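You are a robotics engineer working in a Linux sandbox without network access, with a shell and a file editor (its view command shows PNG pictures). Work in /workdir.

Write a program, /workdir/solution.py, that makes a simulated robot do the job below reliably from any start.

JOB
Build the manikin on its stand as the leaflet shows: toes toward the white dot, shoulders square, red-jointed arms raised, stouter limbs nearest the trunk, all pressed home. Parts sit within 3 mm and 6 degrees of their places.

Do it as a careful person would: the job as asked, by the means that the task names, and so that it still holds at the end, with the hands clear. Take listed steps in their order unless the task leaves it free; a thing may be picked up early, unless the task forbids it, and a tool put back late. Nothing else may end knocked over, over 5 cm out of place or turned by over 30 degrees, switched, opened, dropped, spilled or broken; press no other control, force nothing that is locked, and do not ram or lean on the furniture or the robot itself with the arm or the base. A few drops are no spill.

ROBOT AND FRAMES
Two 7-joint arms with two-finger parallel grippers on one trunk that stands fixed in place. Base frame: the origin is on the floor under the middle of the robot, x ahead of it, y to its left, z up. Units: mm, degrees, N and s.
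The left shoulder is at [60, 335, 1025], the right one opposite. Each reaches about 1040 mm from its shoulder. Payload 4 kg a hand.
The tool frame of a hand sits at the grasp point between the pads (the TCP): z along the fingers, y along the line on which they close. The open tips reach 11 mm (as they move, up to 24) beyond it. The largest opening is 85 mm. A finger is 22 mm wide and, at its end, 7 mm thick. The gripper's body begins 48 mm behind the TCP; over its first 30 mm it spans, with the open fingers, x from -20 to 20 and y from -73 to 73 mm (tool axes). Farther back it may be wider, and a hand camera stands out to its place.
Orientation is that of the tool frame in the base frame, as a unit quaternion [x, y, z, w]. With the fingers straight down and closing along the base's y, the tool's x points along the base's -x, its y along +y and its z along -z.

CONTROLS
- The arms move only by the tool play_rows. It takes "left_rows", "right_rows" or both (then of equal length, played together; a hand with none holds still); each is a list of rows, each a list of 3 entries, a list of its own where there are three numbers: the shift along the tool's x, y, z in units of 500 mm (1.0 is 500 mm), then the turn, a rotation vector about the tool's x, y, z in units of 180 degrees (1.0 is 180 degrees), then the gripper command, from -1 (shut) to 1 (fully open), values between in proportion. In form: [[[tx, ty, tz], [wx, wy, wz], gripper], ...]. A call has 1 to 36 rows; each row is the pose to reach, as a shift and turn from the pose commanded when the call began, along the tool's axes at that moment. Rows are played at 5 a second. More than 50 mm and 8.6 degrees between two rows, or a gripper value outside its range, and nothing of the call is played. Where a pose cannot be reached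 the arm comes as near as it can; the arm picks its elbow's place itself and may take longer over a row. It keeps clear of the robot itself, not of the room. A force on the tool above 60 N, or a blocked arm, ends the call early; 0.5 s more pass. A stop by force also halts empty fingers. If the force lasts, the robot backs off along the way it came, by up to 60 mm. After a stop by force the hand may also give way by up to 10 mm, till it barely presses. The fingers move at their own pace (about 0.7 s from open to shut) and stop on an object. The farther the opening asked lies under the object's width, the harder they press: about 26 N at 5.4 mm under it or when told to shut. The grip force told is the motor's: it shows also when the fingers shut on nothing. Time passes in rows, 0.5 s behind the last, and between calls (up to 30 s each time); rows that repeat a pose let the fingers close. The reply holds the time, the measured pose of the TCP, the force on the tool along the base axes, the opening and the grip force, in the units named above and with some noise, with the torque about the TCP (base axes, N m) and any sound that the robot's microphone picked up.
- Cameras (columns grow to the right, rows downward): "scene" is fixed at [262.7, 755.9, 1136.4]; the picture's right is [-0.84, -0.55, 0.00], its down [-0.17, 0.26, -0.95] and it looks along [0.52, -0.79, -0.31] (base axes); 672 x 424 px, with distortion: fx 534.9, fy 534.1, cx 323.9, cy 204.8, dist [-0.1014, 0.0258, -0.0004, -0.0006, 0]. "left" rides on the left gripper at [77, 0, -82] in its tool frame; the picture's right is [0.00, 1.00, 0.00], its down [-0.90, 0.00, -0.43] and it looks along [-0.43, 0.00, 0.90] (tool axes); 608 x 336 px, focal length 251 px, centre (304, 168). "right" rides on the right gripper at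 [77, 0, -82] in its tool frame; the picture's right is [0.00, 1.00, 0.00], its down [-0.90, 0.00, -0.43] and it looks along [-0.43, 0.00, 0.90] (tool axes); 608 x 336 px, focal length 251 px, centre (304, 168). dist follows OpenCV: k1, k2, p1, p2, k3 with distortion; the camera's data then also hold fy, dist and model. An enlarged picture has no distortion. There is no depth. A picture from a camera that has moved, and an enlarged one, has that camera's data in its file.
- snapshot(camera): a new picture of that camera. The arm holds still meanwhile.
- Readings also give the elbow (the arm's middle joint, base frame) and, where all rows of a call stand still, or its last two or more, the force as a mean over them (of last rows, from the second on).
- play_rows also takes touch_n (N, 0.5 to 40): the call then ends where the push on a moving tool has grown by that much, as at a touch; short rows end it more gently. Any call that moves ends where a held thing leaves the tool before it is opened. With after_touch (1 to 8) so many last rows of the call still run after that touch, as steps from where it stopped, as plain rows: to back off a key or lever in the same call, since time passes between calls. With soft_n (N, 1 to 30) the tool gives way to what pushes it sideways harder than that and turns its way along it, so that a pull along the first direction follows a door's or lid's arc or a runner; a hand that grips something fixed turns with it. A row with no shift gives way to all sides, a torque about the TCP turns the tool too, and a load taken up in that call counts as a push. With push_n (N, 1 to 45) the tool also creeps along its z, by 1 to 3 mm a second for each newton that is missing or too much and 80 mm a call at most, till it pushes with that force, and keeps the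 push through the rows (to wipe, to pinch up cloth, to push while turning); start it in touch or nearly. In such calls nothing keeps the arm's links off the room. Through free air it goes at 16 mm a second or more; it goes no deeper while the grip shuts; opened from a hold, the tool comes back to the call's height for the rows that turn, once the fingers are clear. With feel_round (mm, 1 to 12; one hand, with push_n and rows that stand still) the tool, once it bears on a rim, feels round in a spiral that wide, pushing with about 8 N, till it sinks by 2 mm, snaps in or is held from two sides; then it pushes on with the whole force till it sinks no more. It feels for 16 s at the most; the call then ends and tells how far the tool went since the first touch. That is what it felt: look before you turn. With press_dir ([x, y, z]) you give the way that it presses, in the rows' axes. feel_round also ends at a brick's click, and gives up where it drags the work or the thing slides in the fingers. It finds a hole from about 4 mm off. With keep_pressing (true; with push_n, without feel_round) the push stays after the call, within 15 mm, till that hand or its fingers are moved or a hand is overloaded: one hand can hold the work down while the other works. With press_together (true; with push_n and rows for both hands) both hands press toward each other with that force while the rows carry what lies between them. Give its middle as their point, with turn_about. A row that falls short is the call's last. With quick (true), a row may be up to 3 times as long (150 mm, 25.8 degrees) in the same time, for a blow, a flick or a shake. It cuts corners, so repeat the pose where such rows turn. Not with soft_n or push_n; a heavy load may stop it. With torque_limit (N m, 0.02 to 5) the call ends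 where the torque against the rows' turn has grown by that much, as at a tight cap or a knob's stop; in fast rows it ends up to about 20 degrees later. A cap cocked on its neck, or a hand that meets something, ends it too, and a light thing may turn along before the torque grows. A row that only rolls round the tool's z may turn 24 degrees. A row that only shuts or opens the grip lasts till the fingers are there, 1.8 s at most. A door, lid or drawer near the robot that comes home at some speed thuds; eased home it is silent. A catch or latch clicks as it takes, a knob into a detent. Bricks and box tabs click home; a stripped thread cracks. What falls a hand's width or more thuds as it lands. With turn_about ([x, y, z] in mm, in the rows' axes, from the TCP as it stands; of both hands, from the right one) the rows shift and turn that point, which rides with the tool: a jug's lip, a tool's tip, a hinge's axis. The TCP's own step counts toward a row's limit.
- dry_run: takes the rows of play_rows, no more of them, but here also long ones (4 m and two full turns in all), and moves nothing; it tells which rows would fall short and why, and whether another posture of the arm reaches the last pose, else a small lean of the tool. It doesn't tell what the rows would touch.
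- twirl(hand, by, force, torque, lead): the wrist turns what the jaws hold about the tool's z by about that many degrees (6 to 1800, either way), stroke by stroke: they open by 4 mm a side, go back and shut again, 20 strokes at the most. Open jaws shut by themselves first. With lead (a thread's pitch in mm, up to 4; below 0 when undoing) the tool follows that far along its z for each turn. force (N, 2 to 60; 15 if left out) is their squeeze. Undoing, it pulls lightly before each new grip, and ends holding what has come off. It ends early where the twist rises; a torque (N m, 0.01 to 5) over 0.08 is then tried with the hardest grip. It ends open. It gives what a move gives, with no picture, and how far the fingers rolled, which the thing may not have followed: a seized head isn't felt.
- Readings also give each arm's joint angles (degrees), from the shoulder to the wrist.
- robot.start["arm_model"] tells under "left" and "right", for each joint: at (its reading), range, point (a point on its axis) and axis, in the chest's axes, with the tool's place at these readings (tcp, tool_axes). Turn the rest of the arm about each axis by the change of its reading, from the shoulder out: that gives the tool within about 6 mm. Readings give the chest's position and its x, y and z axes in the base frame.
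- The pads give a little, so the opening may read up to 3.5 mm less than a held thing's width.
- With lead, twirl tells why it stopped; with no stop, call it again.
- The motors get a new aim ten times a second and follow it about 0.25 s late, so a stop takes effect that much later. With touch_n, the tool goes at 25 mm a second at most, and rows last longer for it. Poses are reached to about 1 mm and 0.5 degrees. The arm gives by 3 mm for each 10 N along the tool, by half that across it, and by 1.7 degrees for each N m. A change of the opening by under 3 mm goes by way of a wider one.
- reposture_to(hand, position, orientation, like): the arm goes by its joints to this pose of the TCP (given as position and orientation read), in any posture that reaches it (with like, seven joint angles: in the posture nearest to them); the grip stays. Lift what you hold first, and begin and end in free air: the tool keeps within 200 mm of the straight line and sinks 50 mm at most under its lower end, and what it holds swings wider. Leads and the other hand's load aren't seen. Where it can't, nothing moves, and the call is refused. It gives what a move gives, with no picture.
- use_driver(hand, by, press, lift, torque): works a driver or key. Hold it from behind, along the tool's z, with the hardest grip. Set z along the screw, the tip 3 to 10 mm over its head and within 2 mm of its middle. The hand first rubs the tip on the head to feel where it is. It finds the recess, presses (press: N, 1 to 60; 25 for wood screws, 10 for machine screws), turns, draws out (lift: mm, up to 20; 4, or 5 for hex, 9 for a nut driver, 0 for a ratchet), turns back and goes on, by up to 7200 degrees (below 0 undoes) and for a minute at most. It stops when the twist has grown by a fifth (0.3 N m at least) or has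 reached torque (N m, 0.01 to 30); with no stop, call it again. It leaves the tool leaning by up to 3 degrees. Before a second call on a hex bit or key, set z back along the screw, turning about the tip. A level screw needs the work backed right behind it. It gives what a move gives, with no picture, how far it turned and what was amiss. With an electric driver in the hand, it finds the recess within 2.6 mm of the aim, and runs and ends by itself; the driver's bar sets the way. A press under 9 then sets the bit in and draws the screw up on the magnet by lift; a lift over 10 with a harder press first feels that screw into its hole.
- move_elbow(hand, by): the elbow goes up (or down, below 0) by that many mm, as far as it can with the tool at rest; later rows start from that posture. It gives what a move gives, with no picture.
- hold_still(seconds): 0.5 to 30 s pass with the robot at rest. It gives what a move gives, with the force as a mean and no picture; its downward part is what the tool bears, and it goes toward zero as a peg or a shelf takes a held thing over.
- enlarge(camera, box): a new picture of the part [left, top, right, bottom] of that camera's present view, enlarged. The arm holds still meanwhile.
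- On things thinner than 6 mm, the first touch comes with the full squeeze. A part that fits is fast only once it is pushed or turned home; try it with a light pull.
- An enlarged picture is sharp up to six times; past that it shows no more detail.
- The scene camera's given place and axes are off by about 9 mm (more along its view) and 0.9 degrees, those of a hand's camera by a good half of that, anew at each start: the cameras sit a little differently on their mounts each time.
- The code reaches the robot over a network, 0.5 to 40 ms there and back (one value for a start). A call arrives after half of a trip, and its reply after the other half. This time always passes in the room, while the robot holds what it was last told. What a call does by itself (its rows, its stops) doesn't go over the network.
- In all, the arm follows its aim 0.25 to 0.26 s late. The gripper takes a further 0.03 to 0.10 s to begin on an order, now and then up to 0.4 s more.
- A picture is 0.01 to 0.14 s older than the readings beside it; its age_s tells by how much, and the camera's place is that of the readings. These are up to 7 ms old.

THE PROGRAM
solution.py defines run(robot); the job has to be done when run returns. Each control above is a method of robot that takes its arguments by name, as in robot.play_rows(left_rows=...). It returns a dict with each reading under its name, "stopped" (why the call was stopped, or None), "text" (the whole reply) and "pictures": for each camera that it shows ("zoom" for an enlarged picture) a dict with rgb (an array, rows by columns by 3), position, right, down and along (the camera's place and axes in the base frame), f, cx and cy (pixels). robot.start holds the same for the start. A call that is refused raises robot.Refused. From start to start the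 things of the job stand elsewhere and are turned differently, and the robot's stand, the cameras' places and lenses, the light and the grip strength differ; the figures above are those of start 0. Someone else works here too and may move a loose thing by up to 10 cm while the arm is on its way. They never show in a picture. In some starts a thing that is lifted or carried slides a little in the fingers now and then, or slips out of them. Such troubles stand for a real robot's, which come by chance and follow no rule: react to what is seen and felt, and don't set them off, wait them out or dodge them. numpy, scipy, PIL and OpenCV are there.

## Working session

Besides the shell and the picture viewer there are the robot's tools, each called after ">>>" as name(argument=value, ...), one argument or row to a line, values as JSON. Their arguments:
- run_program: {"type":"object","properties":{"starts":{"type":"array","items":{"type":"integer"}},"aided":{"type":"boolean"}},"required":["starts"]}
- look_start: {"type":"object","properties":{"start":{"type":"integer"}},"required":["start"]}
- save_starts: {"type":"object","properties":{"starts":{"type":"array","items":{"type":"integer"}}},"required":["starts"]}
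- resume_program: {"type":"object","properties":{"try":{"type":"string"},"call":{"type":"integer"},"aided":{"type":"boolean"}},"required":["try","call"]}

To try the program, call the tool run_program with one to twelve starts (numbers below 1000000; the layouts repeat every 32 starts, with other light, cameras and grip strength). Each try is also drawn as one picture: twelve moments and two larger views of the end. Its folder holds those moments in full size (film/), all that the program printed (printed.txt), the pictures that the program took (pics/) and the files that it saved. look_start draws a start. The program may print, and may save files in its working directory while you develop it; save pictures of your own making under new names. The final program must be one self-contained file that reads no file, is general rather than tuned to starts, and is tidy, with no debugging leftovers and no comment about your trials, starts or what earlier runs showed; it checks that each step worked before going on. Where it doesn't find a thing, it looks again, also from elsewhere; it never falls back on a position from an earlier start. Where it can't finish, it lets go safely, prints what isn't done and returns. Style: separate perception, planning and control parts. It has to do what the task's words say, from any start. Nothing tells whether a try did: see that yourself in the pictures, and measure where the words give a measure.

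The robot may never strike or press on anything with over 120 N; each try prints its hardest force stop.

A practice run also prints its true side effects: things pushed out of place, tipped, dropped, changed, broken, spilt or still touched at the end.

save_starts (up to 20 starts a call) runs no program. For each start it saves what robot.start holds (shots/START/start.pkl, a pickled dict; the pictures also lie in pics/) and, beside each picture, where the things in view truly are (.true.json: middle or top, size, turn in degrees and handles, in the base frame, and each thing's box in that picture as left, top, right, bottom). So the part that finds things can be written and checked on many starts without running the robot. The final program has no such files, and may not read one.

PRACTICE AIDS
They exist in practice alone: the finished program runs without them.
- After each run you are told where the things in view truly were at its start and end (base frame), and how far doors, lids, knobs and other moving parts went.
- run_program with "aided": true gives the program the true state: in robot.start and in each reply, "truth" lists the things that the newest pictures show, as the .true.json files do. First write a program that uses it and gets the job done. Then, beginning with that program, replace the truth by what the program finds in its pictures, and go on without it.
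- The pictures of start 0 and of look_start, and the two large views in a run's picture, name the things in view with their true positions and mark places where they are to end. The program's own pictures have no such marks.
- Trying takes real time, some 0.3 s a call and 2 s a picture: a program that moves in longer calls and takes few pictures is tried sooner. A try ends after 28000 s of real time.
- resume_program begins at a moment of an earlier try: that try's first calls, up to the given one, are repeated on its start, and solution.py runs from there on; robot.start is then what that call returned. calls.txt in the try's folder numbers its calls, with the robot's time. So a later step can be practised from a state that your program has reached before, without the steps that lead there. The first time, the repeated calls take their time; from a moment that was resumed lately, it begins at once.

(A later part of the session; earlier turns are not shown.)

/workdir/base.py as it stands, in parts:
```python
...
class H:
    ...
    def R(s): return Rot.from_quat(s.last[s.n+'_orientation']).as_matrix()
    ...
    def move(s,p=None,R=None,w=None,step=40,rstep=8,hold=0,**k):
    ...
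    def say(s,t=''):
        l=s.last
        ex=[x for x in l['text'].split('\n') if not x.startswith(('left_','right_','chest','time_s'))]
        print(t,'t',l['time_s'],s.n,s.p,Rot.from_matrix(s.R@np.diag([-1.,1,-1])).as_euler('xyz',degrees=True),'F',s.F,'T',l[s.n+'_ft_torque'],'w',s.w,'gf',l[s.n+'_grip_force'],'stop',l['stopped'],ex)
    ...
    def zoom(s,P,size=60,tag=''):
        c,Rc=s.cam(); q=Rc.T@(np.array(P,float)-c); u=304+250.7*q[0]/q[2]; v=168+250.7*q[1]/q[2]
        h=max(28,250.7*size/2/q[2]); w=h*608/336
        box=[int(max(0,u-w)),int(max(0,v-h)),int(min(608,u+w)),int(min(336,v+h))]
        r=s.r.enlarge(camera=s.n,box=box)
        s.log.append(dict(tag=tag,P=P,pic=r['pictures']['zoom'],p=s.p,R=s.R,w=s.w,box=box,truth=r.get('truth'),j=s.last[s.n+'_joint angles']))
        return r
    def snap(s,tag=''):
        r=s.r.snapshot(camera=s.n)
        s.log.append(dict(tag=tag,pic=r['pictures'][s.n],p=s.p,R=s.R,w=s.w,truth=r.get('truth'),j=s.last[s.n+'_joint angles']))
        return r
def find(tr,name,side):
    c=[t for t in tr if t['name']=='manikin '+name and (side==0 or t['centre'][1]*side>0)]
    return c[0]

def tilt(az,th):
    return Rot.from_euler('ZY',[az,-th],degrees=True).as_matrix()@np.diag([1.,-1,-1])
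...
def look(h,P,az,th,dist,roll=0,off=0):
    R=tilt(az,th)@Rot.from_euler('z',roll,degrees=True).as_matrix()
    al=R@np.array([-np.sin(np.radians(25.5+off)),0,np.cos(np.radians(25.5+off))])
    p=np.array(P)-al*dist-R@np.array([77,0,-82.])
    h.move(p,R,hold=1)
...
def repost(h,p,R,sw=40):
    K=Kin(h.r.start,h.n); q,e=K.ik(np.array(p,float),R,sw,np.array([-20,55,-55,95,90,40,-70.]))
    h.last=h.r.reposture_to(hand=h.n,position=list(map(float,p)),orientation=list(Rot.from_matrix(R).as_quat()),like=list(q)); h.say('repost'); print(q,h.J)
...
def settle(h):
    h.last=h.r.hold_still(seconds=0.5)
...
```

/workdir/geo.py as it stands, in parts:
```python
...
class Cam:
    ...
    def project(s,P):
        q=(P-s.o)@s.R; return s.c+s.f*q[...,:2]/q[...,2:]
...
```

View /workdir/v/a.png

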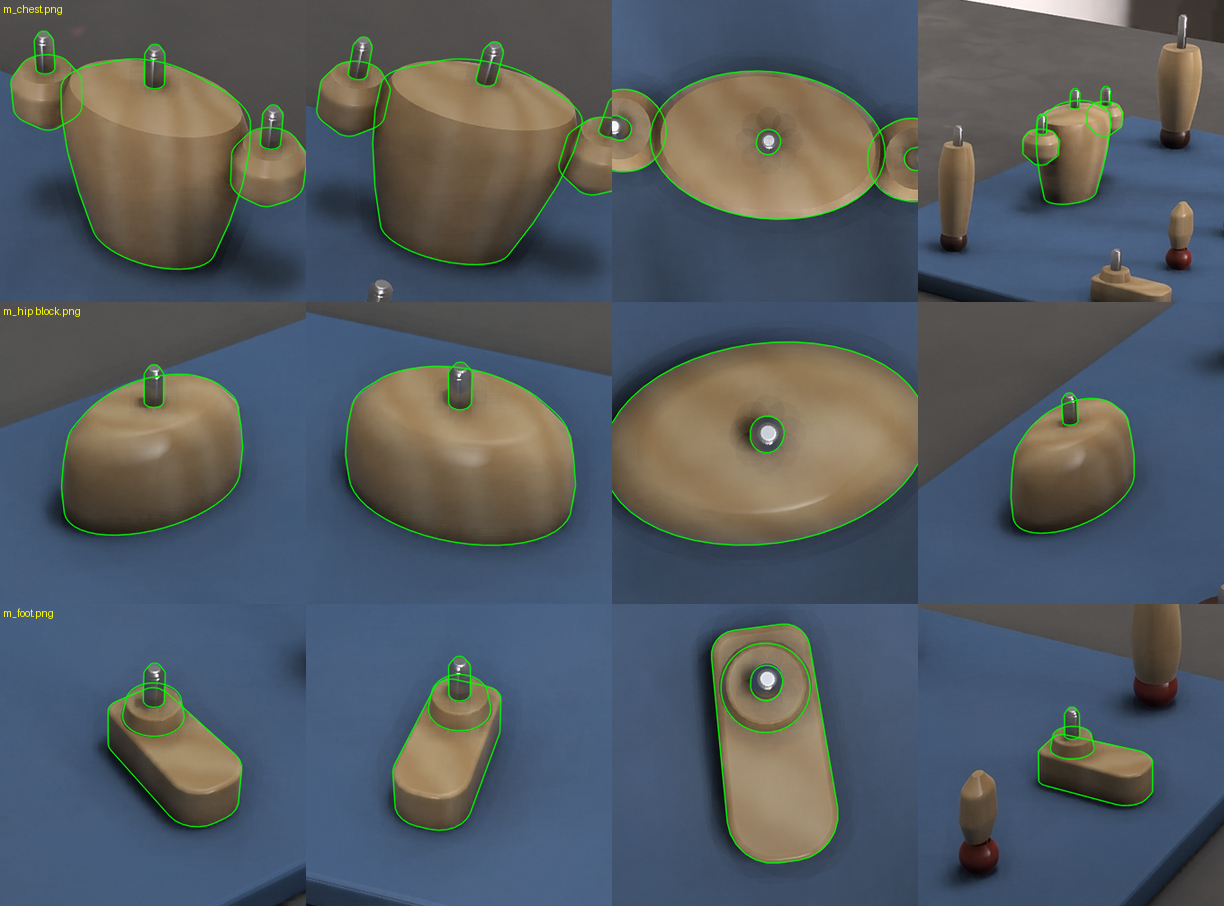

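```bash
cd /workdir; cat > rect2.py <<'EOF'
import pickle,sys
from geo import *
log=pickle.load(open('runs/006_start0/log.pkl','rb'))
log5=pickle.load(open('runs/005_start0/log.pkl','rb'))
CAL={'left':((-3.07,3.68,7.33),(.04,.08,-.11),(0,0,0)),'right':((-2.25,.26,-1.63),(-.22,-.21,-.49),(.24,-1.18,.65))}
def rect(c,p,R,o,e1,e2,r1,r2,s=9):
    a=np.arange(*r1,1/s); b=np.arange(r2[1],r2[0],-1/s)
    P=np.array(o)+a[None,:,None]*e1+b[:,None,None]*e2
    uv=c.project(P@R.T+p).astype(np.float32); im=cv2.remap(c.rgb,uv[...,0],uv[...,1],cv2.INTER_CUBIC); im=(255*(im/255)**.55).astype(np.uint8)
    for x in range(-100,100,5):
        for y in range(-100,100,5):
            cv2.circle(im,(int((x-r1[0])*s),int((r2[1]-y)*s)),3 if x==0 or y==0 else 1,(0,255,0),-1)
    return im
hov=log[4]; side=log[6]
c=Cam(hov['pic'],*CAL['left']); c2=Cam(side['pic'],*CAL['right'])
A=rect(c,hov['p'],hov['R'],[7,0,0],[0,1,0],[0,0,1],(-5,40),(-30,30))
B=rect(c,hov['p'],hov['R'],[11,0,0],[0,1,0],[0,0,1],(-5,25),(-30,30))
C=rect(c2,hov['p'],hov['R'],[0,6.65+13,0],[1,0,0],[0,0,1],(-20,20),(-30,30))
D=rect(c2,hov['p'],hov['R'],[0,6.65+7,0],[1,0,0],[0,0,1],(-20,20),(-30,30))
cv2.imwrite('v/a.png',np.hstack([A,B,C,D])[...,::-1])
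T=[]
for l in (log5[11],log5[12]):
    T.append(rect(Cam(l['pic'],*CAL['left']),l['p'],l['R'],[10,0,0],[0,1,0],[0,0,1],(-5,85),(-50,30),6))
cv2.imwrite('v/b.png',np.hstack(T)[...,::-1])
EOF
python3 rect2.py
```

```text
(no output)
```

View /workdir/v/a.png

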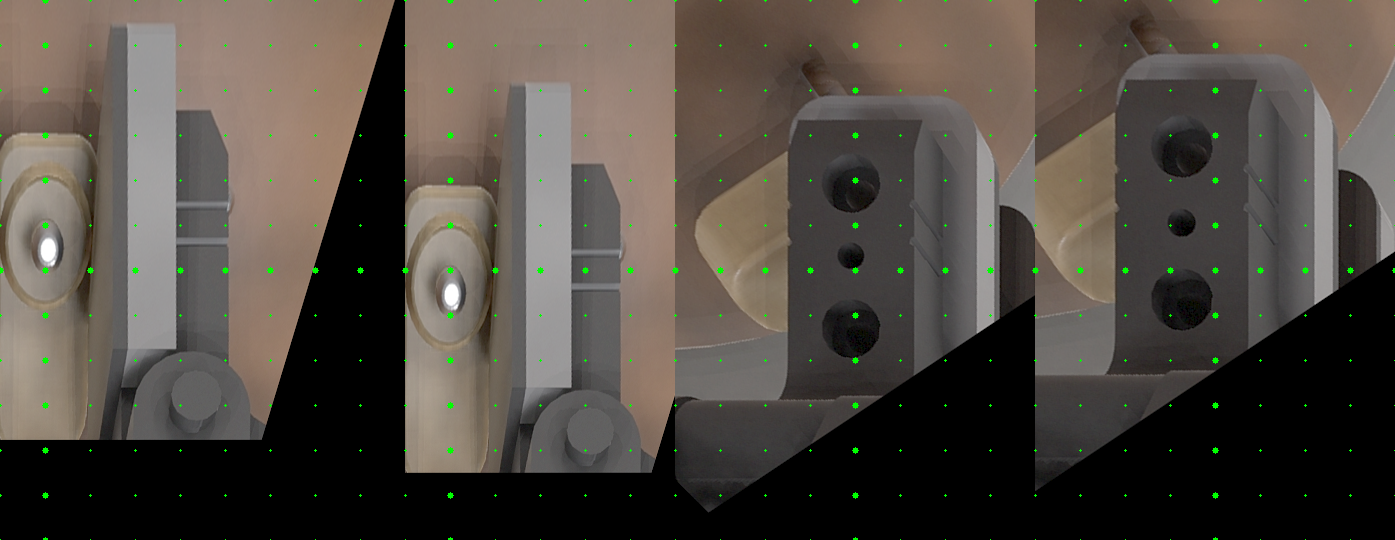

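View /workdir/v/b.png

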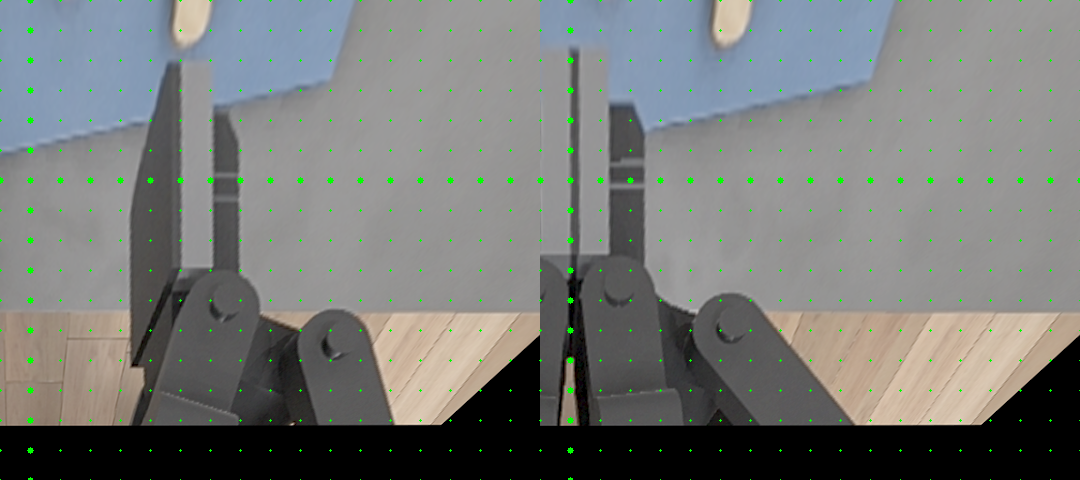

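```bash
cd /workdir; cat base.py > solution.py; cat >> solution.py <<'EOF'
def run(robot):
    L=H(robot,'left'); Rr=H(robot,'right')
    for h,s in ((L,1),(Rr,-1)):
        repost(h,[600,s*270,950],tilt(0,40)); settle(h); h.snap('wide'); h.zoom([715,s*280,760],190,'matA')
    tr=h.log[0]['truth']+L.log[0]['truth']
    st=np.array(find(tr,'stand',0)['centre']); st[2]=758
    for h,s in ((L,1),(Rr,-1)):
        h.move([540,s*330,890],tilt(-15*s,55),hold=2); h.snap('wideB'); h.zoom([715,s*280,770],170,'matB')
        for az,th,d,ro,off in [(-26,40,300,0,0),(-26,65,230,0,0),(-55,50,220,0,0),(-26,50,230,45,0),(-26,50,230,-45,0),(5,35,190,0,8)]:
            look(h,st,az*s,th,d,ro,off); settle(h); h.say(); print(h.J)
            h.zoom(st,125,'stand')
        h.move([600,s*270,950],tilt(0,40))
        for l in h.log: l['hand']=h.n
    pickle.dump(L.log+Rr.log,open('log.pkl','wb'))
EOF
```

```text
(no output)
```

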